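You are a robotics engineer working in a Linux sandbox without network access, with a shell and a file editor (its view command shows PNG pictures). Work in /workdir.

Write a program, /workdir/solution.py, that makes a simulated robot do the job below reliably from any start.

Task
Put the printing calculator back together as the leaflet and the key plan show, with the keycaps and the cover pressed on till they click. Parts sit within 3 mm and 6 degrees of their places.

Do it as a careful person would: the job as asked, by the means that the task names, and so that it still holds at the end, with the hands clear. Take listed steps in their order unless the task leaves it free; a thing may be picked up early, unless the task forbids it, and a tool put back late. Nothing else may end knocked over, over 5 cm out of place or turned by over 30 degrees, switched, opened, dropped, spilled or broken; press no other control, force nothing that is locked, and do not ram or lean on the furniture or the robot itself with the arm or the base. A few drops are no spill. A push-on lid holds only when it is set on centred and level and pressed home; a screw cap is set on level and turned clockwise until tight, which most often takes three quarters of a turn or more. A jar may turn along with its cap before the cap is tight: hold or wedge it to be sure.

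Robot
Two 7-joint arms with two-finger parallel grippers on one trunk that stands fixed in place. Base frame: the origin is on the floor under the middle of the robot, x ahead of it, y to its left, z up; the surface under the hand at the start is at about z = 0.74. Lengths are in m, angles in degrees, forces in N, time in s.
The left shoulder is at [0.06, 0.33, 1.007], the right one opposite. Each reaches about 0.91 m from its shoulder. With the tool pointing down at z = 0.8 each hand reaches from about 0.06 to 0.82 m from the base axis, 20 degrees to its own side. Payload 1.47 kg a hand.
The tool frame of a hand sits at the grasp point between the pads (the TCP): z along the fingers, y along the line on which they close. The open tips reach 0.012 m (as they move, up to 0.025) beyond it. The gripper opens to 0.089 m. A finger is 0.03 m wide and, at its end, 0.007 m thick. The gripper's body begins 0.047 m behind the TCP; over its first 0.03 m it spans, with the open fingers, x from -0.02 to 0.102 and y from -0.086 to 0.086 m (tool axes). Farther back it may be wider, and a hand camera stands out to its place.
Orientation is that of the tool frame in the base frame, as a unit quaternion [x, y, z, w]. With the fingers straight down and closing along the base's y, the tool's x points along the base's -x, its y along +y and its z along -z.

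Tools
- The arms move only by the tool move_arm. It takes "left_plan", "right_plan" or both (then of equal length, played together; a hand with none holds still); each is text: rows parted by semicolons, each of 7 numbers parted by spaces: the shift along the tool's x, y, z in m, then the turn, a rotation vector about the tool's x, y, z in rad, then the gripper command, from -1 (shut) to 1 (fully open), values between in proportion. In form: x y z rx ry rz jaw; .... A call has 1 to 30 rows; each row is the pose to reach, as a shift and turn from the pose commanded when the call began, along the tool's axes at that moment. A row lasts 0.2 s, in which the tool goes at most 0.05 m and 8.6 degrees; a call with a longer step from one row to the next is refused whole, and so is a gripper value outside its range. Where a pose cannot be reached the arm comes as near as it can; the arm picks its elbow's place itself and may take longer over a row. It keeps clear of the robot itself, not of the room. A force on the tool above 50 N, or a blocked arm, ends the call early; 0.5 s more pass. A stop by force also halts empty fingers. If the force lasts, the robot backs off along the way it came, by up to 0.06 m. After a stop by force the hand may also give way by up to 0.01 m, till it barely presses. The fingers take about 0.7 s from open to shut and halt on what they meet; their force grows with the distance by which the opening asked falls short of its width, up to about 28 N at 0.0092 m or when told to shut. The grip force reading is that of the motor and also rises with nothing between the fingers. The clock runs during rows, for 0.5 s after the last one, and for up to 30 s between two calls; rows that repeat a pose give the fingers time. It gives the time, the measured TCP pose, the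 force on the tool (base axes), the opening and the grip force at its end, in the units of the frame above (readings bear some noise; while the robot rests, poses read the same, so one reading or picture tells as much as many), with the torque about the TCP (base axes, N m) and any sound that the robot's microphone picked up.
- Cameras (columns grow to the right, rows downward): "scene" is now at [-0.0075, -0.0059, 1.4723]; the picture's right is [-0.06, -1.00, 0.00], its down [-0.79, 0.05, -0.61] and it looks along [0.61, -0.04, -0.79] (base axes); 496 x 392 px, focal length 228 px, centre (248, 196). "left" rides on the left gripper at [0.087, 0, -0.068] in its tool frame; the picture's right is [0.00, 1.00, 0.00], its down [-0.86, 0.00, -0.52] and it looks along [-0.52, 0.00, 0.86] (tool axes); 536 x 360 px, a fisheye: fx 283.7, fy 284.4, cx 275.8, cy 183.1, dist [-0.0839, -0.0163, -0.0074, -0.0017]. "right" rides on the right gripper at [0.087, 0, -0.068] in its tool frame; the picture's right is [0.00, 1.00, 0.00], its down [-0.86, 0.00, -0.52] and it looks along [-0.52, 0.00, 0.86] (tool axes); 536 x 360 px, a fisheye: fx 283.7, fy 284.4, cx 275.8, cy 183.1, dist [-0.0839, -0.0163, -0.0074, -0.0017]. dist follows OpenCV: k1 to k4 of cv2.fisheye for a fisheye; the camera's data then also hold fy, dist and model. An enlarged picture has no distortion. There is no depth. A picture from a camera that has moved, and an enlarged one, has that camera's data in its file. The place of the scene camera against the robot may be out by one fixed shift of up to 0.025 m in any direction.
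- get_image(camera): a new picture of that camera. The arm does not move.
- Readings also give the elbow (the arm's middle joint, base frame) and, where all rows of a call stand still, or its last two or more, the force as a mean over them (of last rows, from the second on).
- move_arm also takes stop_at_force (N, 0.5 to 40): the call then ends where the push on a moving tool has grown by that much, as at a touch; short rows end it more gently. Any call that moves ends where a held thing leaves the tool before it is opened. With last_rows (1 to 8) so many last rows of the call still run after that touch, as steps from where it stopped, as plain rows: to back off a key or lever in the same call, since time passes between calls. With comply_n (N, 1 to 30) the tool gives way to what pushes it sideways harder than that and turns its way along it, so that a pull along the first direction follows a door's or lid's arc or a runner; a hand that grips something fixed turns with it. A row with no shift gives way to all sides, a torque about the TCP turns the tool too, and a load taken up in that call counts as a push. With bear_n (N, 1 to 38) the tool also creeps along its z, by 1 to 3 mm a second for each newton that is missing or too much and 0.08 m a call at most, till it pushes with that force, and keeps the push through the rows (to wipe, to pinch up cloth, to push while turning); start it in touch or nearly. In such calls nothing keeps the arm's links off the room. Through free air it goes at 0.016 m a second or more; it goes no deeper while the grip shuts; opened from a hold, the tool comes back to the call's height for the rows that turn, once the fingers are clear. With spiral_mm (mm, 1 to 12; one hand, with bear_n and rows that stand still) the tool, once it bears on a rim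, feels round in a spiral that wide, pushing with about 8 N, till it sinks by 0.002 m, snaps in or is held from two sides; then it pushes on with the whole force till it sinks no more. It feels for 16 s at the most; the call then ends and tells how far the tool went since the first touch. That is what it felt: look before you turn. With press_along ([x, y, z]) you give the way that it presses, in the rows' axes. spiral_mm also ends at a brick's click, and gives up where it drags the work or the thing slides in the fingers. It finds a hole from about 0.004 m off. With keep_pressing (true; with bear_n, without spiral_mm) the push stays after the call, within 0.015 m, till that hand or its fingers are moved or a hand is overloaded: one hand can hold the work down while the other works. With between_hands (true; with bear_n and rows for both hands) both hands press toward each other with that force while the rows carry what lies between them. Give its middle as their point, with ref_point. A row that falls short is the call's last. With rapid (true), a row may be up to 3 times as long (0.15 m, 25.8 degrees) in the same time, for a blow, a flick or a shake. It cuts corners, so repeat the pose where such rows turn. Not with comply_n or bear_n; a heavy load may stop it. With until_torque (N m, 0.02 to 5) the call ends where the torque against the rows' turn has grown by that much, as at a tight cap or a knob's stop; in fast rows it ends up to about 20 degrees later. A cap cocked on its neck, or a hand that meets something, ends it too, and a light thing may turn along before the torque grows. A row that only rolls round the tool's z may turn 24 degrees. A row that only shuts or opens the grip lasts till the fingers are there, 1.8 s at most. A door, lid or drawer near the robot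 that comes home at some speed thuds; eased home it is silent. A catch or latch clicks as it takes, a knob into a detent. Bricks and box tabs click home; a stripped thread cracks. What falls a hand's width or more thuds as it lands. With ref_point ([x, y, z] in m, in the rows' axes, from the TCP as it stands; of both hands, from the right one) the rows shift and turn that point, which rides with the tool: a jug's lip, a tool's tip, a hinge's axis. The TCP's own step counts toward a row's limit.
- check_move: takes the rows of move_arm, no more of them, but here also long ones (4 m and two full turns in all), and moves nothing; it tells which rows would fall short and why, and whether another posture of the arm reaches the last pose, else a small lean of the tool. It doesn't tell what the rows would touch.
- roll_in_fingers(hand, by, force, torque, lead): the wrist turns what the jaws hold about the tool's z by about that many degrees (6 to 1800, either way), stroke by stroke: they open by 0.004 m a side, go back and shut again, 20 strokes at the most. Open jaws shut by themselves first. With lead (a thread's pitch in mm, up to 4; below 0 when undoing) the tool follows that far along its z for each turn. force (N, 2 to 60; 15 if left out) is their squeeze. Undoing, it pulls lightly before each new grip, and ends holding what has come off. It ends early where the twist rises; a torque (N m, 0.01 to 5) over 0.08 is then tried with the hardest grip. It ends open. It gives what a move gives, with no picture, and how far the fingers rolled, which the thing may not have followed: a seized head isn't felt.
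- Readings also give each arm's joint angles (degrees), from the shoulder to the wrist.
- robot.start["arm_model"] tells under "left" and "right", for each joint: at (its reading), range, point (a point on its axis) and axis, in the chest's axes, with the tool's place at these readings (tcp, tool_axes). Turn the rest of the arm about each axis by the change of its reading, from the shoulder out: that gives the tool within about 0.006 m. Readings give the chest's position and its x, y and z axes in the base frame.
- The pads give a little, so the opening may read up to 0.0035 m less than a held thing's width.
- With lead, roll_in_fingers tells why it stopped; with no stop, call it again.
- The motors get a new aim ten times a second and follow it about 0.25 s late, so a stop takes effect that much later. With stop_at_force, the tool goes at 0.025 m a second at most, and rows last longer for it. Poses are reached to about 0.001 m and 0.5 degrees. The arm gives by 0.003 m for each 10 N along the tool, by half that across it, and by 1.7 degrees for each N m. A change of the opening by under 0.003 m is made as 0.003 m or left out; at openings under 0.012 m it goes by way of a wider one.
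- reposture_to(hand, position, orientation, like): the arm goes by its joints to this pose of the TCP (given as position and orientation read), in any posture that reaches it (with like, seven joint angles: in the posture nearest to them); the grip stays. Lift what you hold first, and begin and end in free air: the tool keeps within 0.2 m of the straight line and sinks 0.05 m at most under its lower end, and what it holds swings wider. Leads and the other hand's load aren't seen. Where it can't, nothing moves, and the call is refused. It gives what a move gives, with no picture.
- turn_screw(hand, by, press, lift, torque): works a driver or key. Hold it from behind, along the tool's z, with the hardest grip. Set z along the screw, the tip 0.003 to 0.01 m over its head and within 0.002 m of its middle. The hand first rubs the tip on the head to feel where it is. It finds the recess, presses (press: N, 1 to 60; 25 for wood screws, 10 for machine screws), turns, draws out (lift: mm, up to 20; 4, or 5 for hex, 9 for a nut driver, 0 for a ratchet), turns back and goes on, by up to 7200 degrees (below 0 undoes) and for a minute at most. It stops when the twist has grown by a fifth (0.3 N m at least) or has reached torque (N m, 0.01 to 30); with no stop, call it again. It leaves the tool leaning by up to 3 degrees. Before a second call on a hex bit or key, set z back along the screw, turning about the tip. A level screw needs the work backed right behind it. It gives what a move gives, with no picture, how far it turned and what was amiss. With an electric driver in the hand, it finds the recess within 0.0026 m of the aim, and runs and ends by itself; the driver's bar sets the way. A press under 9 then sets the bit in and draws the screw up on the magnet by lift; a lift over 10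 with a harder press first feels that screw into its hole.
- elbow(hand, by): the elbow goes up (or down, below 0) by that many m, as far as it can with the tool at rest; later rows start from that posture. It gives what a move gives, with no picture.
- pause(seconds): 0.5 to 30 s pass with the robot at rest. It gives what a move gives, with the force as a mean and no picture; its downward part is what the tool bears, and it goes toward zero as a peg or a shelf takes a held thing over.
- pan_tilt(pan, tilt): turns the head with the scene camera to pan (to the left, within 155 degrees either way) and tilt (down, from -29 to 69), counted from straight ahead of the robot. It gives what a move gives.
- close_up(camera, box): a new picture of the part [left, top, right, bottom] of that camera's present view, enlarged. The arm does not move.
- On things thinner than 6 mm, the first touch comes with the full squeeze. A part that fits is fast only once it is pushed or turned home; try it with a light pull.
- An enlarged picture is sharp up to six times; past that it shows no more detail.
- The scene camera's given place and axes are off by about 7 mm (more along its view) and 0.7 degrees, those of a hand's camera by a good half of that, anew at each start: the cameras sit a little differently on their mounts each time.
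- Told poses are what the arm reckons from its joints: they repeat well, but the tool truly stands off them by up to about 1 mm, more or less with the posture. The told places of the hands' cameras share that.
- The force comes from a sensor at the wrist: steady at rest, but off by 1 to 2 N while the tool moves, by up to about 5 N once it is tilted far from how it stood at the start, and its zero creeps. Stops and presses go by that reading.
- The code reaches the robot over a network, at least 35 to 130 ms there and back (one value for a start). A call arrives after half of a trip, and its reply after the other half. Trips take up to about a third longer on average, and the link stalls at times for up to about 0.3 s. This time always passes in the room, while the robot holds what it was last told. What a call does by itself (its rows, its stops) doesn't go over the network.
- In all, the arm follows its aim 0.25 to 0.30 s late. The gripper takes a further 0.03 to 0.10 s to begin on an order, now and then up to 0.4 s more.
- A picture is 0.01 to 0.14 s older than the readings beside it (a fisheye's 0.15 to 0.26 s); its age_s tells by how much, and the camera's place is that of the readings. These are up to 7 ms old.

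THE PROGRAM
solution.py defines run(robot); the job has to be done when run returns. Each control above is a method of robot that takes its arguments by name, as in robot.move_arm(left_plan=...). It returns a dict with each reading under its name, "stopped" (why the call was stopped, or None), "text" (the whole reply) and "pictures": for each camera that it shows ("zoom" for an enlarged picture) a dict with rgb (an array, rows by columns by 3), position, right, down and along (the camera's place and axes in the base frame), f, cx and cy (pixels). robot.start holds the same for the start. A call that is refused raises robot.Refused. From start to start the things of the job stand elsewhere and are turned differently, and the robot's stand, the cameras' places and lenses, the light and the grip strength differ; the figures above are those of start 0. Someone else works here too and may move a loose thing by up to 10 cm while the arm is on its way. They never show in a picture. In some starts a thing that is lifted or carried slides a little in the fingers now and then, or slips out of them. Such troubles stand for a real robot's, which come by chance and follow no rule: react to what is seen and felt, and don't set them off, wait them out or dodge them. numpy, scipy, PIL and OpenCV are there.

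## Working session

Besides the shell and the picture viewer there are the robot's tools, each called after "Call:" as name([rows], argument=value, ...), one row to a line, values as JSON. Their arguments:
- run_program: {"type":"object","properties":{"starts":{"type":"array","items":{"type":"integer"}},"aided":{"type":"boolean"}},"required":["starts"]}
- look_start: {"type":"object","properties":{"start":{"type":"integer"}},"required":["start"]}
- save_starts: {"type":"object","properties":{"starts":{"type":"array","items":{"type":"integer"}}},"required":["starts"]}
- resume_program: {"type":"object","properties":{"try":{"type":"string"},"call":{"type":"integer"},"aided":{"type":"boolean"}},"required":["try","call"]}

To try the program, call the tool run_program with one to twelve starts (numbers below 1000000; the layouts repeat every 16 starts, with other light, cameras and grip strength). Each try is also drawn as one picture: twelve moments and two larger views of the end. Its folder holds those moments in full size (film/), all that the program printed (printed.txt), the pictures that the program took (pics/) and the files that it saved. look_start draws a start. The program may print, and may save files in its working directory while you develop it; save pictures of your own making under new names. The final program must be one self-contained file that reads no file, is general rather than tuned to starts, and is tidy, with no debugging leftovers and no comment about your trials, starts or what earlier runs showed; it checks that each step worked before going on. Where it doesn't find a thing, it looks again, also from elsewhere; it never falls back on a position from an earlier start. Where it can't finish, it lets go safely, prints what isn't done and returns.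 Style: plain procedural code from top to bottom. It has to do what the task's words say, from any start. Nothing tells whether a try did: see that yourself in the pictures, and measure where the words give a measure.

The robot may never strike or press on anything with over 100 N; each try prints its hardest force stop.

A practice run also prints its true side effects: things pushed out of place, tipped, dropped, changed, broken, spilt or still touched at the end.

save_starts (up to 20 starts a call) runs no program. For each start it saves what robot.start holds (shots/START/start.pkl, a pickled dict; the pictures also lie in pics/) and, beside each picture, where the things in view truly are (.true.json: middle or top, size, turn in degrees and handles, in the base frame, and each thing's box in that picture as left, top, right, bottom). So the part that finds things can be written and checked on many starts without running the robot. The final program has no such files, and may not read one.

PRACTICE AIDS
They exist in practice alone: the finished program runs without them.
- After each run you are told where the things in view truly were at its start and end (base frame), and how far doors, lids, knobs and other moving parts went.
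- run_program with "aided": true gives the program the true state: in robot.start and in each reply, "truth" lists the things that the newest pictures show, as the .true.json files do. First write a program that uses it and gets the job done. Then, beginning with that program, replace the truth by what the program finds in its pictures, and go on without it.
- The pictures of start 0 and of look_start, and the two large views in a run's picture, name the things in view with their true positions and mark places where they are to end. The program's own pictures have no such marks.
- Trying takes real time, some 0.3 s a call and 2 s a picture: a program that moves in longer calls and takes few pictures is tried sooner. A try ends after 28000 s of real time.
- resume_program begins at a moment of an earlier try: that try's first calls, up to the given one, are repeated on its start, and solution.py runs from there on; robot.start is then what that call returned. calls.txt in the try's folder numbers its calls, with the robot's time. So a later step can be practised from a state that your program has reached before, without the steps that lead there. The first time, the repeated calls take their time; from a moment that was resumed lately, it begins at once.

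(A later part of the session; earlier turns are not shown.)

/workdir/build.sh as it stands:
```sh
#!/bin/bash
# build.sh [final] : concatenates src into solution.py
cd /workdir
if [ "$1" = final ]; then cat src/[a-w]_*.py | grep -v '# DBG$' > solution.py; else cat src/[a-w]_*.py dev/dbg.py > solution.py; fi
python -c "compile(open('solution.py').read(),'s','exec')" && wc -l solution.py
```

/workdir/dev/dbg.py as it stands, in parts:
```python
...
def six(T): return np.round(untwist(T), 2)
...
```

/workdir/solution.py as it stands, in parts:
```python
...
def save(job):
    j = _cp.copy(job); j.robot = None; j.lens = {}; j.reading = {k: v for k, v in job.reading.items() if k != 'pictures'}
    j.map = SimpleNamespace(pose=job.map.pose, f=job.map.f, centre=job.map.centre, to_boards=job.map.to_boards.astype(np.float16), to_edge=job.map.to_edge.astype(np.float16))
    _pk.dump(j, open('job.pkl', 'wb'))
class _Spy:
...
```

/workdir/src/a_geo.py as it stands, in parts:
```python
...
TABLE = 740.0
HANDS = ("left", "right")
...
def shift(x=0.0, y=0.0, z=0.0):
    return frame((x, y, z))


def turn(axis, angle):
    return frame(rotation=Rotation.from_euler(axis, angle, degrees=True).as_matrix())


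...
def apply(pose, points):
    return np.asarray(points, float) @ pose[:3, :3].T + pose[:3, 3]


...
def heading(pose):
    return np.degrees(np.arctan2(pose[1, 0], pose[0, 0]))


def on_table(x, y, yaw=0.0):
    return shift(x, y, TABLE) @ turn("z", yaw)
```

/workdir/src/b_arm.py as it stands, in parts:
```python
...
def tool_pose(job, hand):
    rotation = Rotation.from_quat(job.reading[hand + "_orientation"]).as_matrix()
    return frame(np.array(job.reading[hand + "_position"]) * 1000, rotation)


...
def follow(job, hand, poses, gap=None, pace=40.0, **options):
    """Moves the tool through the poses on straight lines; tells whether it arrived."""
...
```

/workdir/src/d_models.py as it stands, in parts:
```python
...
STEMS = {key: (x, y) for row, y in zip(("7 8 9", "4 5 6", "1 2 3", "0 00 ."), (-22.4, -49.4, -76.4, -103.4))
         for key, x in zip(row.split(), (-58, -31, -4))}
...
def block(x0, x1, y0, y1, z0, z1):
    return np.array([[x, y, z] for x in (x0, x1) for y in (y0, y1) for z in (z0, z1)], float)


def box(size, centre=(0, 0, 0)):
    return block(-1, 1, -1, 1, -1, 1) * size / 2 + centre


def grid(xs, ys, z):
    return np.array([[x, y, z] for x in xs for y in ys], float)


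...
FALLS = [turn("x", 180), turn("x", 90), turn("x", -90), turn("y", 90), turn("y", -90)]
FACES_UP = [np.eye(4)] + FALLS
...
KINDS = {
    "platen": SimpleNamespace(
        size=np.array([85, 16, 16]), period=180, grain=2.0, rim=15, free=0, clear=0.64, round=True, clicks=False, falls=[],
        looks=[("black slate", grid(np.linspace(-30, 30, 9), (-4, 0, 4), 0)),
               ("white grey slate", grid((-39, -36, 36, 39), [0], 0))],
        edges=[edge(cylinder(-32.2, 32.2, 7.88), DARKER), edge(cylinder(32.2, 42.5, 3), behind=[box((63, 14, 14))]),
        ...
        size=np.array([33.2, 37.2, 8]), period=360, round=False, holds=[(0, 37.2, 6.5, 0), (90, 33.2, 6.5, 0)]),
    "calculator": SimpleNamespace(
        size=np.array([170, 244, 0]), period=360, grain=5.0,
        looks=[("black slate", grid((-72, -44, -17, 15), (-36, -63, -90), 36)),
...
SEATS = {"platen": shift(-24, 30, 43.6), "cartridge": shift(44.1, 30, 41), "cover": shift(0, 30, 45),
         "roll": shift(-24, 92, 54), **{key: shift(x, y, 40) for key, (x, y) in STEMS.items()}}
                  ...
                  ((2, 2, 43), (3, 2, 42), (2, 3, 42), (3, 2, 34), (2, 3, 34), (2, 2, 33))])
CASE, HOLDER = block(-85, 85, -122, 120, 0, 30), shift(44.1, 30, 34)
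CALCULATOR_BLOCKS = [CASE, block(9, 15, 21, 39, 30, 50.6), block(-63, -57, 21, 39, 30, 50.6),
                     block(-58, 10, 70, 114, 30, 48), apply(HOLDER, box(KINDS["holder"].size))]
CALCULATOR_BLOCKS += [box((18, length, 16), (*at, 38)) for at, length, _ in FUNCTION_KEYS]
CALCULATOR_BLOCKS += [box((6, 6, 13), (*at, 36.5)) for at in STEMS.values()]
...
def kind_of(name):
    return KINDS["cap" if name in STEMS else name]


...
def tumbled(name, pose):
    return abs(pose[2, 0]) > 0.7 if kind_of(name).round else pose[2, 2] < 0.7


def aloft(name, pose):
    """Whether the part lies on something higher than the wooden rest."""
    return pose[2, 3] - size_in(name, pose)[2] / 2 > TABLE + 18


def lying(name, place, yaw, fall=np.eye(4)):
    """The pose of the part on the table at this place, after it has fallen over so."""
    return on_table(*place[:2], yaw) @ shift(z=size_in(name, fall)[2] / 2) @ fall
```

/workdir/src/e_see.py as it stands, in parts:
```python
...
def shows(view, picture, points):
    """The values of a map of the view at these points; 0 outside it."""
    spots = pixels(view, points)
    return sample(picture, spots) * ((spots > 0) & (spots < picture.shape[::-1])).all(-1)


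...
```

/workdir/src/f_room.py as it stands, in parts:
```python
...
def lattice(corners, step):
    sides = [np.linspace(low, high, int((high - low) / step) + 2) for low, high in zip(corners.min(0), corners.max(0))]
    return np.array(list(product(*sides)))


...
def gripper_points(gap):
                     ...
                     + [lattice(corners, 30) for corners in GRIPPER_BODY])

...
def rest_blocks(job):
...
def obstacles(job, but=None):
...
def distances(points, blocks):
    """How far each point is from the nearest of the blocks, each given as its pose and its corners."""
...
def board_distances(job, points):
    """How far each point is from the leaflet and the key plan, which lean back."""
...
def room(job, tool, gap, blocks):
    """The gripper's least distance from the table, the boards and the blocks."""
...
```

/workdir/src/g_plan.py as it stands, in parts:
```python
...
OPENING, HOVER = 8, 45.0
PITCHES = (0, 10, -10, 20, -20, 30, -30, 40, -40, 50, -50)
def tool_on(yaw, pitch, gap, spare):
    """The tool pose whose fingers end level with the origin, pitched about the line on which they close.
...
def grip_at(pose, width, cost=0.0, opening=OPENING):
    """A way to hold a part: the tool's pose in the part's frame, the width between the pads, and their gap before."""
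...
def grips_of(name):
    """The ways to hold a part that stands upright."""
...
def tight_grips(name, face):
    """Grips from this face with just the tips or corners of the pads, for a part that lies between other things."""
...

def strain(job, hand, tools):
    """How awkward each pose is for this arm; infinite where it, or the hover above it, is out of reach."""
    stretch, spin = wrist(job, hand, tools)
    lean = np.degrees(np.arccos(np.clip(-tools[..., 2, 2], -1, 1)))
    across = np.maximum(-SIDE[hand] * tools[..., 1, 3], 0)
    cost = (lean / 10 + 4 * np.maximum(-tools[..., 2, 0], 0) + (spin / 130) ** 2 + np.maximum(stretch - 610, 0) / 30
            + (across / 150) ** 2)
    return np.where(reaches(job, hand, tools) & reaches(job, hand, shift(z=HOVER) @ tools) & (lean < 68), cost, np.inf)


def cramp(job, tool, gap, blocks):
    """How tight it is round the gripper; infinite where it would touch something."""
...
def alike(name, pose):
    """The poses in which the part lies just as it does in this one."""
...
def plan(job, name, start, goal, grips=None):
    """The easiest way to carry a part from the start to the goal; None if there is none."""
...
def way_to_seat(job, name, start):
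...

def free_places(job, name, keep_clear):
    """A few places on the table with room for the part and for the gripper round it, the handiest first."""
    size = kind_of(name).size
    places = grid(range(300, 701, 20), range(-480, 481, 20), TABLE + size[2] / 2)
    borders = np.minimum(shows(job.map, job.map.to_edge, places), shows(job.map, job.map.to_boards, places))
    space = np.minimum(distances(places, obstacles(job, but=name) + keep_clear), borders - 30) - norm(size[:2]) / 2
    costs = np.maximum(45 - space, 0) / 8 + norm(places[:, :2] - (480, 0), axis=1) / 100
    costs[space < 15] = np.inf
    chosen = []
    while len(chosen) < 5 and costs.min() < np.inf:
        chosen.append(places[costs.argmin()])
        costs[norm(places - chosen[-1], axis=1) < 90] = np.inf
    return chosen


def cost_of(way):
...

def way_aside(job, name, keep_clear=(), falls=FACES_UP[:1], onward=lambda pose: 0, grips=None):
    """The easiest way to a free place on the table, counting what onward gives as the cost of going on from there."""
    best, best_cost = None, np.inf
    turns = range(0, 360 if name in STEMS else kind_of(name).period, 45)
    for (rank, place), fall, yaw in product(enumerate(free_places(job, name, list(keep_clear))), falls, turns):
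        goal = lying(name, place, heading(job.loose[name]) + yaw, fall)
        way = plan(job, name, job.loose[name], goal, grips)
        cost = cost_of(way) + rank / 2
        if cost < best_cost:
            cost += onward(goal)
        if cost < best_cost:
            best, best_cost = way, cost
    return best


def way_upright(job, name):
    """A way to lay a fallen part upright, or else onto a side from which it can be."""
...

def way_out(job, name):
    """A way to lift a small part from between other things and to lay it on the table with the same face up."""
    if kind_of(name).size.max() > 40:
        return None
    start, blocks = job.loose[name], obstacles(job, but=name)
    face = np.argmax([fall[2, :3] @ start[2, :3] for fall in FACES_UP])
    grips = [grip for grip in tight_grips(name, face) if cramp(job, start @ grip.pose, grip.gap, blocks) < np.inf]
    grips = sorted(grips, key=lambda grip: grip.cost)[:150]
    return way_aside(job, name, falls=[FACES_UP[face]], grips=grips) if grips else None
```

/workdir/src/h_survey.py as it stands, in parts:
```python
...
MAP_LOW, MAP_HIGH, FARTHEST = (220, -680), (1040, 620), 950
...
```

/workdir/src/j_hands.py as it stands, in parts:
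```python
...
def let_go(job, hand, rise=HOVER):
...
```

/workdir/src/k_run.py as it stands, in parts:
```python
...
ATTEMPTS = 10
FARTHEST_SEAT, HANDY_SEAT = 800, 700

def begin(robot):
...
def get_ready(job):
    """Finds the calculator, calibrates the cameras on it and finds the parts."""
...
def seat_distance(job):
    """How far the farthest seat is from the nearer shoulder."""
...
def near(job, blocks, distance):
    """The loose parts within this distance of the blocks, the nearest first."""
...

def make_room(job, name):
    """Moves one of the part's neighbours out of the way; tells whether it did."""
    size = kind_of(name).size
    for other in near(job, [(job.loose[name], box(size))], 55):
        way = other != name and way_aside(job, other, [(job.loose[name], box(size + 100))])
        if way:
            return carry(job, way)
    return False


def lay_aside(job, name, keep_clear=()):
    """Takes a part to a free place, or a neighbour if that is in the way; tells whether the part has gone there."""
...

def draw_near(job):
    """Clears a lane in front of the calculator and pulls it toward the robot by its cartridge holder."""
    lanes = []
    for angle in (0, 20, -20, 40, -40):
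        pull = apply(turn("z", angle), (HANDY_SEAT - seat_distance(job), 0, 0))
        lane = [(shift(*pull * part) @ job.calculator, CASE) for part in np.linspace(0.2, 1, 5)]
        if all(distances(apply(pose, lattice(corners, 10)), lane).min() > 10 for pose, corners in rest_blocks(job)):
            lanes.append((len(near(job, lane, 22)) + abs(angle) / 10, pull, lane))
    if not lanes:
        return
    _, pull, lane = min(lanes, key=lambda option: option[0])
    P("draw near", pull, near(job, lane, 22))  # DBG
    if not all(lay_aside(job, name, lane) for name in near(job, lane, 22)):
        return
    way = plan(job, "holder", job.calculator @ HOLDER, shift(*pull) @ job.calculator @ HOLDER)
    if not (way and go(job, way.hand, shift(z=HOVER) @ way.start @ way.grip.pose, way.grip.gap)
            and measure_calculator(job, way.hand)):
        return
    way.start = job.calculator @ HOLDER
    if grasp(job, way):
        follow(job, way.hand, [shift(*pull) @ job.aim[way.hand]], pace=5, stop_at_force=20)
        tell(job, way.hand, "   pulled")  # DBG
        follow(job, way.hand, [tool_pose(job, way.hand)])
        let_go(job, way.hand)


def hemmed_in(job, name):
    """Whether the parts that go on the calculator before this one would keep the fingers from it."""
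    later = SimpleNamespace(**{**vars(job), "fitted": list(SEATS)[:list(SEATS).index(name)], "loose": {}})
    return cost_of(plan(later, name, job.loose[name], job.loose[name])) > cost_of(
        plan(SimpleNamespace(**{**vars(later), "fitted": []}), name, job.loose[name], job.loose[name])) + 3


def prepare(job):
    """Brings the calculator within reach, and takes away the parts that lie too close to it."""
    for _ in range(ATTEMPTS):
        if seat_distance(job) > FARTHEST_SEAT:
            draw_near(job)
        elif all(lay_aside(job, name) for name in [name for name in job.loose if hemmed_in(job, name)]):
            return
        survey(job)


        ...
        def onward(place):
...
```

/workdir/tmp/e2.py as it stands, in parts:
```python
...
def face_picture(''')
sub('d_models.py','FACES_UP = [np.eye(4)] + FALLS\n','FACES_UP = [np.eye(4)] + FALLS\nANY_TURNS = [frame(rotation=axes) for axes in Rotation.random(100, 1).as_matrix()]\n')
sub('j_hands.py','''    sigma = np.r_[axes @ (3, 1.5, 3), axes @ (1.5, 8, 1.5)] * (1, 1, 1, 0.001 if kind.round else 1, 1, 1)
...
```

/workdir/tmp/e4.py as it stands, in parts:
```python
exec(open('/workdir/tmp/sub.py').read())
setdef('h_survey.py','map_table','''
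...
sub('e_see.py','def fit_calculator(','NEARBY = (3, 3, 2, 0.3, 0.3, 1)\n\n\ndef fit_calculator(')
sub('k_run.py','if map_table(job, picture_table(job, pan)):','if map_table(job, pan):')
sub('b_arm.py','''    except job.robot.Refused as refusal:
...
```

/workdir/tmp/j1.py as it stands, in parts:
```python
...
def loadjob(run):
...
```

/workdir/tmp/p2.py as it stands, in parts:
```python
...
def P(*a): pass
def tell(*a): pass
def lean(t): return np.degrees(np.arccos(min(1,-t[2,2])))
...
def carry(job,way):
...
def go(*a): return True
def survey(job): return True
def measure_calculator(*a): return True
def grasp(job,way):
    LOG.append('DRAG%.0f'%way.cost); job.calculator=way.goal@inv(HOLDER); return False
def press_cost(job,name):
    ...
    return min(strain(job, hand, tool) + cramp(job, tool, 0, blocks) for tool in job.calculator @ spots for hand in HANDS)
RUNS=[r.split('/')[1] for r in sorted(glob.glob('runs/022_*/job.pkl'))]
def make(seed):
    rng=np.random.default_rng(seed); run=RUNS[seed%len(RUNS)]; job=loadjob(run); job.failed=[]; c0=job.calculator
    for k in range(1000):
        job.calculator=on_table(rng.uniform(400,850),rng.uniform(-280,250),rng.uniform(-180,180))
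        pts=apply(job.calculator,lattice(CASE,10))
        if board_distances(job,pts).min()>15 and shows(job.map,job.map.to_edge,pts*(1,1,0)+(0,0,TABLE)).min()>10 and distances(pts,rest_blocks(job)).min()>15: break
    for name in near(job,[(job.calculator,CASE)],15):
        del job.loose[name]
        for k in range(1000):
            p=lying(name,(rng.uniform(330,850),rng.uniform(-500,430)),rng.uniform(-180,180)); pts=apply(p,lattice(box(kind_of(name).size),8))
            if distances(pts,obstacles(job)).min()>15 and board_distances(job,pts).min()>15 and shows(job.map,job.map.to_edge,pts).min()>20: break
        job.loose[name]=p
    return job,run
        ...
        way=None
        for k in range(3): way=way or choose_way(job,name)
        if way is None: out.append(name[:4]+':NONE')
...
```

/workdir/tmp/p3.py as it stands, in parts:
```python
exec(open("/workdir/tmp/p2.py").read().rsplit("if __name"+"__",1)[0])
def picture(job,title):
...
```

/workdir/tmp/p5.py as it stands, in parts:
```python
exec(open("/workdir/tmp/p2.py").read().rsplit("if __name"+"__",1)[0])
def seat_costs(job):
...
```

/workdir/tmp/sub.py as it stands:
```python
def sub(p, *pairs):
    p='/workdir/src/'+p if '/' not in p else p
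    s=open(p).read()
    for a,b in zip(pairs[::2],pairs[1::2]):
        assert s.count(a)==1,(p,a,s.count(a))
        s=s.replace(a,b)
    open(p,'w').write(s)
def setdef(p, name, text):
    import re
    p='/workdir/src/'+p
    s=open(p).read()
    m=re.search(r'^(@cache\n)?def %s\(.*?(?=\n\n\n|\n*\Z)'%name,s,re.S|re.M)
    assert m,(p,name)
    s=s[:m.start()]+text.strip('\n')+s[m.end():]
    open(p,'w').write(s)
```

```bash
cd /workdir && python - <<'E'
exec(open('tmp/sub.py').read())
setdef('g_plan.py','free_places','''
def free_places(job, name, yaw, keep_clear):
    """A few places on the table with room for the part, turned so, and for the gripper round it; the handiest first."""
    length, width, height = kind_of(name).size
    places = grid(range(300, 701, 20), range(-480, 481, 20), TABLE + height / 2)
    spine = apply(turn("z", yaw), grid(np.linspace(-0.5, 0.5, 5) * max(length - width, 0), [0], 0))
    points = (spine[:, None] + places).reshape(-1, 3)
    borders = np.minimum(shows(job.map, job.map.to_edge, points), shows(job.map, job.map.to_boards, points))
    space = np.minimum(distances(points, obstacles(job, but=name) + keep_clear), borders - 30)
    space = space.reshape(len(spine), -1).min(0) - 0.7 * width
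    costs = np.maximum(45 - space, 0) / 8 + norm(places[:, :2] - (480, 0), axis=1) / 100
    costs[space < 15] = np.inf
    chosen = []
    while len(chosen) < 5 and costs.min() < np.inf:
        chosen.append(places[costs.argmin()])
        costs[norm(places - chosen[-1], axis=1) < 90] = np.inf
    return chosen
''')
setdef('g_plan.py','way_aside','''
def way_aside(job, name, keep_clear=(), falls=FACES_UP[:1], onward=lambda pose: 0, grips=None):
    """The easiest way to a free place on the table, counting what onward gives as the cost of going on from there."""
    best, best_cost = None, np.inf
    for yaw in heading(job.loose[name]) + np.arange(0, 360 if name in STEMS else kind_of(name).period, 45):
        for (rank, place), fall in product(enumerate(free_places(job, name, yaw, list(keep_clear))), falls):
            goal = lying(name, place, yaw, fall)
            way = plan(job, name, job.loose[name], goal, grips)
            cost = cost_of(way) + rank / 2
            if cost < best_cost:
                cost += onward(goal)
            if cost < best_cost:
                best, best_cost = way, cost
    return best
''')
sub('d_models.py',
"""    "calculator": SimpleNamespace(
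""","""    "fork": SimpleNamespace(
        size=np.array([6, 18, 20.6]), period=360, round=False, holds=[(90, 6, 10, 0)]),
    "calculator": SimpleNamespace(
""",
"""CASE, HOLDER = block(-85, 85, -122, 120, 0, 30), shift(44.1, 30, 34)
CALCULATOR_BLOCKS = [CASE, block(9, 15, 21, 39, 30, 50.6), block(-63, -57, 21, 39, 30, 50.6),
                     block(-58, 10, 70, 114, 30, 48), apply(HOLDER, box(KINDS["holder"].size))]
""","""CASE = block(-85, 85, -122, 120, 0, 30)
HANDLES = {"holder": shift(44.1, 30, 34), "fork": shift(12, 30, 40.3)}
CALCULATOR_BLOCKS = [CASE, block(-63, -57, 21, 39, 30, 50.6), block(-58, 10, 70, 114, 30, 48)]
CALCULATOR_BLOCKS += [apply(pose, box(KINDS[name].size)) for name, pose in HANDLES.items()]
""")
setdef('k_run.py','draw_near','''
def draw_near(job):
    """Clears a lane in front of the calculator and pulls it toward the robot by its cartridge holder or a fork."""
    lanes = []
    for angle in (0, 20, -20, 40, -40):
        pull = apply(turn("z", angle), (-max(seat_distance(job) - HANDY_SEAT, 60), 0, 0))
        lane = [(shift(*pull * part) @ job.calculator, CASE) for part in np.linspace(0.2, 1, 5)]
        if all(distances(apply(pose, lattice(corners, 10)), lane).min() > 10 for pose, corners in rest_blocks(job)):
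            lanes.append((len(near(job, lane, 22)) + abs(angle) / 10, pull, lane))
    if not lanes:
        return
    _, pull, lane = min(lanes, key=lambda option: option[0])
    P("draw near", pull, near(job, lane, 22))  # DBG
    if not all(lay_aside(job, name, lane) for name in near(job, lane, 22)):
        return
    way = min((plan(job, name, job.calculator @ at, job.calculator @ at) for name, at in HANDLES.items()), key=cost_of)
    if not (way and go(job, way.hand, shift(z=HOVER) @ way.start @ way.grip.pose, way.grip.gap)
            and measure_calculator(job, way.hand)):
        return
    way.start = job.calculator @ HANDLES[way.name]
    if grasp(job, way):
        follow(job, way.hand, [shift(*pull) @ job.aim[way.hand]], pace=5, stop_at_force=20)
        tell(job, way.hand, "   pulled by " + way.name)  # DBG
        follow(job, way.hand, [tool_pose(job, way.hand)])
        let_go(job, way.hand)
''')
setdef('k_run.py','hemmed_in','''
def grip_cost(job, name, pose, fitted):
    """How hard it would be to hold the part in this pose, with just these parts on the calculator and none about."""
    return cost_of(plan(SimpleNamespace(**{**vars(job), "fitted": fitted, "loose": {}}), name, pose, pose))


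def earlier(name):
    return list(SEATS)[:list(SEATS).index(name)]


def too_far(job):
    """Whether the calculator stands so far off that one of its seats is hard to get at."""
    return seat_distance(job) > HANDY_SEAT and any(
        grip_cost(job, name, job.calculator @ shift(z=kind_of(name).free) @ seat, earlier(name)) > 10 for name, seat in SEATS.items())


def hemmed_in(job, name):
    """Whether the parts that go on the calculator before this one would keep the fingers from it."""
    return grip_cost(job, name, job.loose[name], earlier(name)) > grip_cost(job, name, job.loose[name], []) + 3
''')
sub('k_run.py',"FARTHEST_SEAT, HANDY_SEAT = 800, 700","HANDY_SEAT = 700","if seat_distance(job) > FARTHEST_SEAT:","if too_far(job):")
sub('/workdir/tmp/p2.py',
"LOG.append('DRAG%.0f'%way.cost); job.calculator=way.goal@inv(HOLDER); return False","LOG.append('DRAG%s%.0f'%(way.name,way.cost)); return True\ndef follow(job,hand,poses,**k):\n    if k: job.calculator=poses[0]@inv(job.aim[hand])@job.calculator\ndef let_go(*a): pass",
"on_table(rng.uniform(400,850),rng.uniform(-280,250),rng.uniform(-180,180))","on_table(rng.uniform(400,850),rng.uniform(-250,200),rng.uniform(-180,180) if seed%4<3 else rng.normal(-90,5))",
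"board_distances(job,pts).min()>15 and shows(job.map,job.map.to_edge,pts*","board_distances(job,pts).min()>25 and shows(job.map,job.map.to_edge,pts*",
"for name in near(job,[(job.calculator,CASE)],15):","front=MAP_LOW[0]+np.nonzero((job.map.to_boards==0).sum(0)>20)[0].min()\n    for name in sorted(set(near(job,[(job.calculator,CASE)],15))|{n for n in sorted(job.loose) if rng.random()<0.25}):",
"rng.uniform(330,850),rng.uniform(-500,430)","rng.uniform(330,min(front,870)),rng.uniform(-520,430)",
"board_distances(job,pts).min()>15 and shows(job.map,job.map.to_edge,pts).min()>20","board_distances(job,pts).min()>25 and shows(job.map,job.map.to_edge,pts).min()>25",
"RUNS=[r.split('/')[1] for r in sorted(glob.glob('runs/022_*/job.pkl'))]","RUNS=[r.split('/')[1] for r in sorted(glob.glob('runs/02[12]_*/job.pkl')) if r.split('/')[1][-2:] not in ('54','56','64')]")
E
(timeout 560 python tmp/p2.py 'range(0,140,2)' > tmp/p2a.txt 2>&1 &) ; timeout 560 python tmp/p2.py 'range(1,140,2)' > tmp/p2b.txt 2>&1; sleep 5; cat tmp/p2a.txt tmp/p2b.txt | wc -l;  cat tmp/p2a.txt tmp/p2b.txt | grep 'NONE\|DRAG\|Error\|nocarry' | cut -c1-200
```

```text
89
6 66 [ 749.  -53. -178.] sd 814->814 [38, 44] worst 11.5 lean 40 press 3.8 roll:NONE 7:NONE 8:NONE ccov c7 c7 c7 c7 c7 c7 c7 c7 c7 c7 c7 c7 c7 c7 c7 c7 c7 c7 c8 c8 c8 c8 c8 c8 c8 c8 c8 c8 c8 c8 c8 c8 
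10 70 [710. 129. -27.] sd 729->729 [51, 38] worst 4.6 lean 10 press 0.2 cove:NONE cpla ccar c5 c6 c2 11s
53 68 [769.  61. 179.] sd 806->706 [46, 36] worst 6.3 lean 10 press 0.8  c1 c5 DRAGholder4 c2 c00 8s
55 70 [775. 142. -92.] sd 824->703 [49, 33] worst 6.8 lean 20 press 0.2  c8 c1 c0 c5 DRAGfork6 ccov c7 c9 10s
```

```bash
cd /workdir && cat tmp/p2a.txt tmp/p2b.txt | awk '{t=$NF; sub("s","",t); if (t+0>25) print}' | cut -c1-150; timeout 200 python tmp/p3.py 6,10
```

```text
6 66 [ 749.  -53. -178.] sd 814->814 [38, 44] worst 11.5 lean 40 press 3.8 roll:NONE 7:NONE 8:NONE ccov c7 c7 c7 c7 c7 c7 c7 c7 c7 c7 c7 c7 c7 c7 c7 c
```

View /workdir/tmp/a.png

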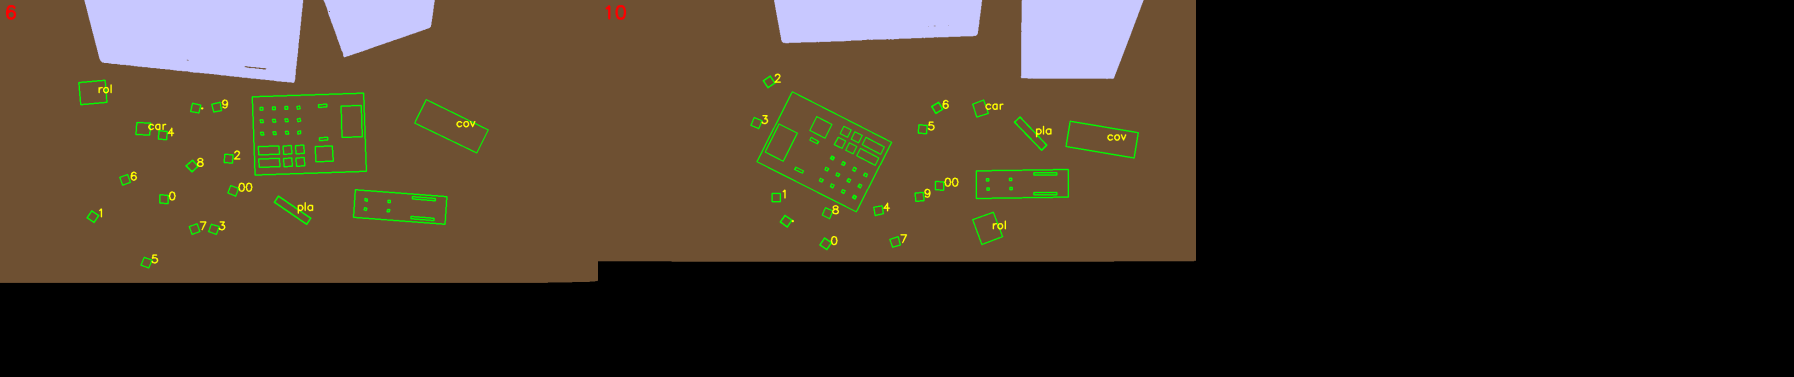

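```bash
cd /workdir && python - <<'E'
exec(open('tmp/sub.py').read())
setdef('k_run.py','make_room','''
def make_room(job, name, goal=None):
    """Moves away one of the parts that lie close to this one, or to its goal; tells whether it did."""
    size, poses = kind_of(name).size, [pose for pose in (job.loose[name], goal) if pose is not None]
    for other in near(job, [(pose, box(size)) for pose in poses], 55):
        way = other != name and way_aside(job, other, [(pose, box(size + 100)) for pose in poses])
        if way:
            return carry(job, way)
    return False
''')
setdef('k_run.py','choose_way','''
def way_to_better(job, name, present):
    """A way to lay the part where going on to its seat costs clearly less than at present."""
    def onward(place):
        cost = cost_of(way_to_seat(job, name, place))
        return cost if cost < present - 3 else np.inf

    if tumbled(name, job.loose[name]):
        return aloft(name, job.loose[name]) and way_out(job, name) or way_upright(job, name)
    return way_aside(job, name, onward=onward)


def choose_way(job, name):
    """The way to the seat, after the part or others have been laid better where that is needed."""
    for _ in range(6):
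        pose = job.loose[name]
        direct = None if tumbled(name, pose) else way_to_seat(job, name, pose)
        aside = None if cost_of(direct) < 7 else way_to_better(job, name, cost_of(direct))
        if cost_of(direct) >= 7: P("   direct", cost_of(direct), "aside", cost_of(aside), "tumbled", tumbled(name, pose))  # DBG
        if direct and not aside:
            return direct
        aside = aside or way_out(job, name)
        if aside:
            moved = carry(job, aside)
        else:
            wished = way_to_better(supposing(job, loose={name: pose}), name, np.inf)
            moved = make_room(job, name, wished and wished.goal)
        if not moved:
            break
    return None
''')
sub('k_run.py','''def grip_cost(job, name, pose, fitted):''','''def supposing(job, **changes):
    return SimpleNamespace(**{**vars(job), **changes})


def grip_cost(job, name, pose, fitted):''',
'''plan(SimpleNamespace(**{**vars(job), "fitted": fitted, "loose": {}}), name, pose, pose)''','''plan(supposing(job, fitted=fitted, loose={}), name, pose, pose)''',
'''    for angle in (0, 20, -20, 40, -40):
        pull = apply(turn("z", angle), (-max(seat_distance(job) - HANDY_SEAT, 60), 0, 0))
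''','''    for aside in (0, 0.4, -0.4, 0.8, -0.8, 1.5, -1.5):
        pull = np.array([-1, aside, 0]) * max(seat_distance(job) - HANDY_SEAT, 60)
''',"abs(angle) / 10","5 * abs(aside)")
E
timeout 200 python tmp/p2.py 6,10 | cut -c1-200; (timeout 500 python tmp/p2.py 'range(90,300,2)' > tmp/p2a.txt 2>&1 &) ; timeout 500 python tmp/p2.py 'range(91,300,2)' > tmp/p2b.txt 2>&1; sleep 5; cat tmp/p2a.txt tmp/p2b.txt | wc -l;  cat tmp/p2a.txt tmp/p2b.txt | grep 'NONE\|DRAG\|Error\|nocarry' | cut -c1-200
```

```text
6 66 [ 749.  -53. -178.] sd 814->686 [38, 44] worst 6.3 lean 10 press 0.2  c3 c00 c2 cpla DRAGholder2 c9 7s
10 70 [710. 129. -27.] sd 729->729 [51, 38] worst 4.6 lean 10 press 0.2  cpla ccar c9 ccov c5 c6 c2 11s
160
100 70 [776.  18. -76.] sd 842->709 [40, 38] worst 6.3 lean 20 press 0.3  c8 c0 c4 c00 DRAGfork9 7s
130 70 [ 753.  109. -164.] sd 800->708 [49, 36] worst 6.9 lean 20 press 0.3  c8 c1 c. c2 DRAGholder3 c9 c2 c3 12s
190 70 [694.  15. 140.] sd 793->793 [49, 46] worst 7.4 lean 20 press 3.1 8:NONE c7 c4 c4 c1 c2 c0 c00 24s
218 68 [591. 126.  -4.] sd 604->604 [50, 51] worst 6.7 lean 20 press 0.2 cove:NONE cpla 5s
141 66 [ 731.  199. -179.] sd 737->678 [51, 28] worst 6.3 lean 30 press 0.2  c0 c1 c8 c6 DRAGholder2 ccov c7 c4 c2 8s
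143 68 [694.  68. -90.] sd 764->764 [53, 47] worst 5.9 lean 20 press 1.0 9:NONE c4 cpla ccov crol 17s
173 68 [ 696.   21. -156.] sd 748->748 [49, 49] worst 6.7 lean 30 press 1.9 9:NONE crol c4 c2 15s
235 70 [747.  65. -87.] sd 813->706 [49, 39] worst 4.6 lean 20 press 0.3  c4 DRAGfork6 c7 c9 c2 10s
```

```bash
cd /workdir && timeout 200 python tmp/p3.py 190,218,143,173 && cat > tmp/p4.py <<'E'
exec(open("/workdir/tmp/p2.py").read().rsplit("if __name"+"__",1)[0])
for seed,name in ((190,'8'),(218,'cover'),(143,'9'),(173,'9')):
    job,run=make(seed)
    for n in list(SEATS)[:list(SEATS).index(name)]: del job.loose[n]; job.fitted.append(n)
    goal=job.calculator@shift(z=kind_of(name).free)@SEATS[name]; blocks=obstacles(job,but=name)
    print(six(job.loose[name]))
    for tag,pose in (('goal',goal),('start',job.loose[name])):
      for hand in HANDS:
        R=[]
        for g in grips_of(name):
            for p in alike(name,pose):
                t=p@g.pose; c=strain(job,hand,t)
                if c<np.inf: R.append((round(float(c+cramp(job,t,g.gap,blocks)),1),round(float(room(job,t,g.gap,blocks)),1),round(float(board_distances(job,apply(t,gripper_points(g.gap))).min())),round(lean(t))))
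        print(seed,name,tag,hand,len(R),sum(r[0]<np.inf for r in R),sorted(R)[:2],sorted(R,key=lambda r:-r[1])[:1])
E
timeout 300 python tmp/p4.py
```

```text
[ 851.95   29.75  747.5    -0.     -0.   -147.11]
190 8 goal left 40 0 [(inf, 0.0, 219, 20), (inf, 0.0, 221, 20)] [(inf, 0.0, 222, 10)]
190 8 goal right 76 14 [(2.8, 2.4, 232, 20), (3.6, 0.9, 227, 20)] [(2.8, 2.4, 232, 20)]
190 8 start left 8 0 [(inf, -11.8, 88, 50), (inf, -11.8, 92, 50)] [(inf, 0.0, 88, 50)]
190 8 start right 4 0 [(inf, 0.0, 94, 50), (inf, 0.0, 96, 50)] [(inf, 0.0, 94, 50)]
[ 790.67 -501.88  754.3    -0.     -0.    -96.89]
218 cover goal left 64 64 [(0.0, 7.5, 314, 0), (0.0, 7.5, 334, 0)] [(1.7, 10.1, 292, 10)]
218 cover goal right 64 64 [(2.0, 7.5, 355, 0), (2.3, 3.5, 352, 0)] [(8.5, 7.8, 394, 40)]
218 cover start left 0 0 [] []
218 cover start right 0 0 [] []
[842.64  75.74 747.5    0.     0.   109.82]
143 9 goal left 175 35 [(1.7, 0.7, 239, 0), (1.7, 0.7, 247, 0)] [(5.6, 2.4, 287, 20)]
143 9 goal right 112 28 [(2.9, 1.5, 265, 10), (3.1, 2.4, 287, 20)] [(5.6, 2.4, 287, 20)]
143 9 start left 24 0 [(inf, -11.8, 84, 50), (inf, -11.8, 91, 50)] [(inf, 0.0, 86, 40)]
143 9 start right 2 0 [(inf, 0.0, 98, 50), (inf, 0.0, 100, 50)] [(inf, 0.0, 98, 50)]
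[861.77  -5.66 747.5    0.     0.    37.89]
173 9 goal left 144 32 [(1.8, 0.7, 253, 0), (2.0, 0.7, 248, 0)] [(5.2, 2.4, 254, 20)]
173 9 goal right 30 0 [(inf, 0.0, 234, 10), (inf, 0.0, 236, 10)] [(inf, 0.0, 241, 10)]
173 9 start left 0 0 [] []
173 9 start right 12 0 [(inf, -11.8, 48, 50), (inf, -11.8, 54, 50)] [(inf, 0.0, 54, 50)]
```

View /workdir/tmp/a.png

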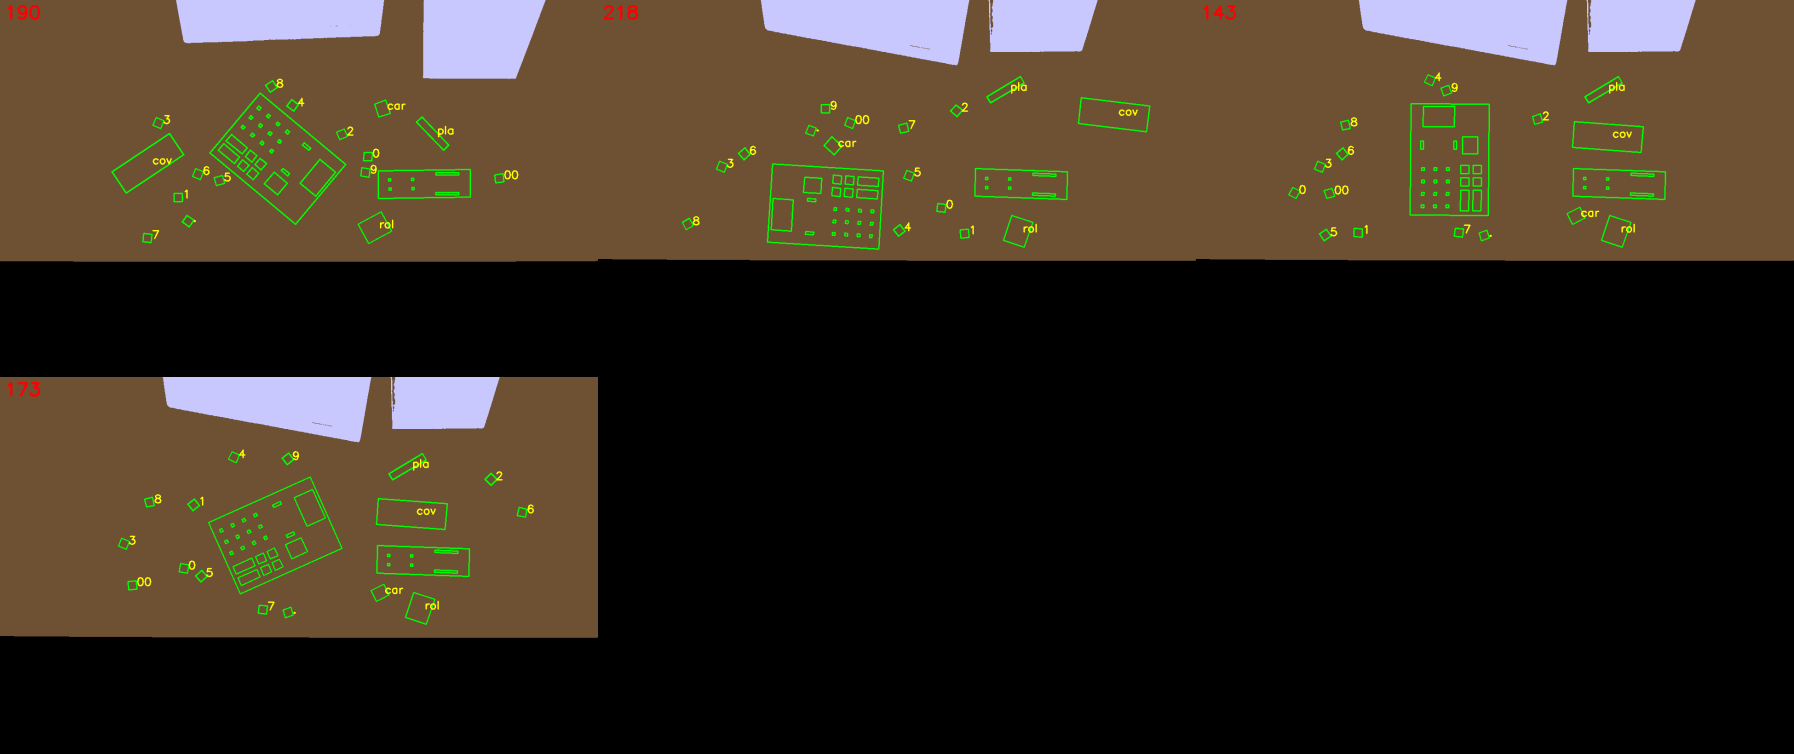

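```bash
cd /workdir && python - <<'E'
exec(open("/workdir/tmp/j1.py").read().rsplit("if __name"+"__",1)[0])
seen={}
for r in sorted(glob.glob('runs/0[12]*/job.pkl')):
    run=r.split('/')[1]; n=int(run.split('start')[1])%16
    if int(run[:3])>=19: seen[n]=run
for n in sorted(seen):
    job=loadjob(seen[n]); s=''
    d=lambda p: min(norm(p[:2,3]-job.shoulder[h][:2]) for h in HANDS)
    for k in ('cover','platen'):
        p=job.loose[k]; s+=' %s %s d=%.0f'%(k,six(p)[[0,1,5]].round(),d(p))
    caps=sorted(d(p) for k,p in job.loose.items() if k in STEMS)
    front=MAP_LOW[0]+np.nonzero((job.map.to_boards==0).sum(0)>20)[0].min(); edge_=MAP_LOW[0]+np.nonzero((job.map.to_edge>0).sum(0)>200)[0].min()+12
    print(n,s,'caps',np.round(caps[-2:]),'table',edge_,'boards',front,'rest',job.rest is not None and six(job.rest)[[0,1,5]].round())
E
```

```text
0  cover [ 713. -262.  -78.] d=656 platen [ 523. -154.   69.] d=495 caps [612. 694.] table 340 boards 773 rest [ 520. -265.  -85.]
1  cover [ 703. -392. -112.] d=646 platen [ 460. -277.   48.] d=403 caps [661. 717.] table 388 boards 785 rest [ 542. -348.  -92.]
2  cover [ 765. -361.   64.] d=706 platen [ 733. -196.  131.] d=687 caps [757. 769.] table 437 boards 862 rest [ 590. -250.  -94.]
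3  cover [ 746. -108. -164.] d=721 platen [ 502. -265.   10.] d=447 caps [678. 773.] table 437 boards 857 rest [ 590. -200.  -89.]
4  cover [ 742. -275.  -94.] d=684 platen [ 845. -266.  121.] d=787 caps [758. 835.] table 485 boards 901 rest [ 640. -300.  -92.]
5  cover [ 696. -412.  -85.] d=641 platen [399. -12.  83.] d=464 caps [629. 637.] table 340 boards 756 rest [ 490. -350.  -89.]
6  cover [ 737. -476.   80.] d=692 platen [ 750. -321.   44.] d=690 caps [696. 715.] table 483 boards 869 rest [ 640. -302.  -89.]
7  cover [ 593. -373.  -86.] d=535 platen [ 696. -149.   58.] d=661 caps [576. 715.] table 341 boards 776 rest [ 490. -302.  -89.]
8  cover [ 633. -218.  175.] d=584 platen [ 504. -423.  105.] d=454 caps [584. 648.] table 342 boards 716 rest [ 498. -295.  -94.]
9  cover [ 636. -272.  119.] d=579 platen [324. -79.  88.] d=364 caps [592. 618.] table 290 boards 696 rest [ 440. -248.  -92.]
10  cover [ 628. -344.    7.] d=568 platen [ 344. -377.  148.] d=287 caps [662. 676.] table 291 boards 726 rest [ 440. -348.  -92.]
11  cover [ 773. -326.   93.] d=713 platen [ 405. -367.  118.] d=347 caps [622. 762.] table 388 boards 805 rest [ 510. -325.  -51.]
12  cover [ 670. -416.  -60.] d=617 platen [773. -53.  87.] d=765 caps [691. 706.] table 389 boards 767 rest [ 540. -300.  -89.]
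13  cover [ 604. -335.  170.] d=544 platen [ 351. -251.   11.] d=302 caps [573. 676.] table 292 boards 703 rest [ 440. -298.  -92.]
14  cover [ 716. -382. -140.] d=658 platen [ 580. -289.   26.] d=522 caps [621. 650.] table 385 boards 776 rest [ 562. -295.  -97.]
15  cover [ 721. -293.  -99.] d=662 platen [721. -95.  25.] d=701 caps [713. 715.] table 385 boards 801 rest [ 540. -200.  -89.]
```

```bash
cd /workdir && python - <<'E'
exec(open('tmp/sub.py').read())
sub('g_plan.py','''def strain(job, hand, tools):''','''@cache
def slanting_grips(name):
    """Grips that meet a long part at a slant, for more reach; it comes into line with the pads as they shut."""
    kind, grips = kind_of(name), []
    for part, flip, pitch in product((0.6, -0.6, 1, -1), (0, 180), PITCHES):
        slant = turn("z", 40 * part) @ shift(z=-5) if kind.round else turn("x", 16 * part)
        pose = slant @ tool_on(flip, pitch, kind.size[1], 13)
        grips.append(grip_at(pose, kind.size[1], 2 * abs(part), 40 if kind.round else 16))
    return grips


def strain(job, hand, tools):''')
setdef('g_plan.py','way_out','''
def way_out(job, name):
    """A way to take a part that no plain grip gets at, and to lay it on the table with the same face up."""
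    start, blocks = job.loose[name], obstacles(job, but=name)
    if kind_of(name).falls is not FALLS:
        return None if tumbled(name, start) else way_aside(job, name, grips=slanting_grips(name))
    face = np.argmax([fall[2, :3] @ start[2, :3] for fall in FACES_UP])
    grips = [grip for grip in tight_grips(name, face) if cramp(job, start @ grip.pose, grip.gap, blocks) < np.inf]
    grips = sorted(grips, key=lambda grip: grip.cost)[:150]
    return way_aside(job, name, falls=[FACES_UP[face]], grips=grips) if grips else None
''')
setdef('k_run.py','too_far','''
def too_far(job):
    """Whether the calculator stands so far off that a seat, or a part that lies behind it, is hard to get at."""
    drawn = supposing(job, calculator=shift(-200) @ job.calculator)
    return (any(grip_cost(job, name, job.calculator @ shift(z=kind_of(name).free) @ seat, earlier(name)) > 10
                for name, seat in SEATS.items() if seat_distance(job) > HANDY_SEAT)
            or any(grip_cost(drawn, name, pose, []) < np.inf == grip_cost(job, name, pose, [])
                   for name, pose in job.loose.items() if pose[0, 3] > max(job.calculator[0, 3], HANDY_SEAT)))
''')
E
grep -n "slanting\|falls is" src/*.py | cut -c1-160; timeout 400 python tmp/p2.py 190,218,143,173 | cut -c1-200
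```

```text
src/g_plan.py:62:def slanting_grips(name):
src/g_plan.py:168:    if kind_of(name).falls is not FALLS:
src/g_plan.py:169:        return None if tumbled(name, start) else way_aside(job, name, grips=slanting_grips(name))
src/i_look.py:116:        turns = ANY_TURNS if kind.falls is FALLS else [turn("z", yaw) @ fall for yaw in range(0, 180, 30) for fall in FACES_UP[:1] + kind.fall
190 70 [694.  15. 140.] sd 793->706 [49, 46] worst 6.3 lean 20 press 0.8  c5 c6 DRAGholder2 c8 c4 c2 8s
218 68 [591. 126.  -4.] sd 604->604 [50, 51] worst 6.7 lean 20 press 0.2  cpla ccov 3s
143 68 [694.  68. -90.] sd 764->703 [53, 47] worst 5.8 lean 20 press 0.2  c. c7 DRAGfork4 c9 cpla c4 6s
173 68 [ 696.   21. -156.] sd 748->693 [49, 49] worst 6.1 lean 10 press 0.3  c7 c. DRAGholder2 c9 c4 c2 7s
```

```bash
cd /workdir && python - <<'E'
exec(open('tmp/sub.py').read())
sub('g_plan.py','''    if kind_of(name).falls is not FALLS:
        return None if tumbled(name, start) else way_aside(job, name, grips=slanting_grips(name))
''','''    if name in ("platen", "cover", "roll"):
        return None if name == "roll" else way_aside(job, name, grips=slanting_grips(name))
''')
setdef('k_run.py','draw_near','''
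def best_lane(job):
    """Where the calculator can be drawn nearer with the fewest parts in its way: the pull and the blocks that it sweeps."""
    lanes = []
    for aside in (0, 0.4, -0.4, 0.8, -0.8, 1.5, -1.5):
        pull = np.array([-1, aside, 0]) * max(seat_distance(job) - HANDY_SEAT, 60)
        swept = [(shift(*pull * part) @ job.calculator, CASE) for part in np.linspace(0.2, 1, 5)]
        if (shows(job.map, job.map.to_edge, apply(swept[-1][0], CASE * (1, 1, 0))).min() > 15
                and all(distances(apply(pose, lattice(corners, 10)), swept).min() > 10 for pose, corners in rest_blocks(job))):
            lanes.append((len(near(job, swept, 22)) + 5 * abs(aside), pull, swept))
    return lanes and min(lanes, key=lambda lane: lane[0])[1:]


def draw_near(job, pull, swept):
    """Clears the lane and pulls the calculator along it by its cartridge holder or a fork."""
    P("draw near", pull, near(job, swept, 22))  # DBG
    if not all(lay_aside(job, name, swept) for name in near(job, swept, 22)):
        return
    way = min((plan(job, name, job.calculator @ at, job.calculator @ at) for name, at in HANDLES.items()), key=cost_of)
    if not (way and go(job, way.hand, shift(z=HOVER) @ way.start @ way.grip.pose, way.grip.gap)
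            and measure_calculator(job, way.hand)):
        return
    way.start = job.calculator @ HANDLES[way.name]
    if grasp(job, way):
        follow(job, way.hand, [shift(*pull) @ job.aim[way.hand]], pace=5, stop_at_force=20)
        tell(job, way.hand, "   pulled by " + way.name)  # DBG
        follow(job, way.hand, [tool_pose(job, way.hand)])
        let_go(job, way.hand)
''')
sub('k_run.py','''        if too_far(job):
            draw_near(job)
''','''        lane = too_far(job) and best_lane(job)
        if lane:
            draw_near(job, *lane)
''')
E
cat > dev/x22.py <<'E'


def _test(robot):
    job = begin(robot)
    get_ready(job); save(job)
    for name in ("cover", "platen"):
        for k in range(2):
            grips = [g for g in slanting_grips(name) if g.cost > 1.9]
            way = way_aside(job, name, grips=grips)
            P("===== slant", name, cost_of(way))
            P("   carried", carry(job, way))
            if name not in job.loose: survey(job)
    HANDLES.pop("holder")
    lane = best_lane(job)
    if lane:
        draw_near(job, *lane); survey(job); P(six(job.calculator))
def run(robot): return _test(_Spy(robot))
E
./build.sh && cat dev/x22.py >> solution.py
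```

```text
1816 solution.py
```

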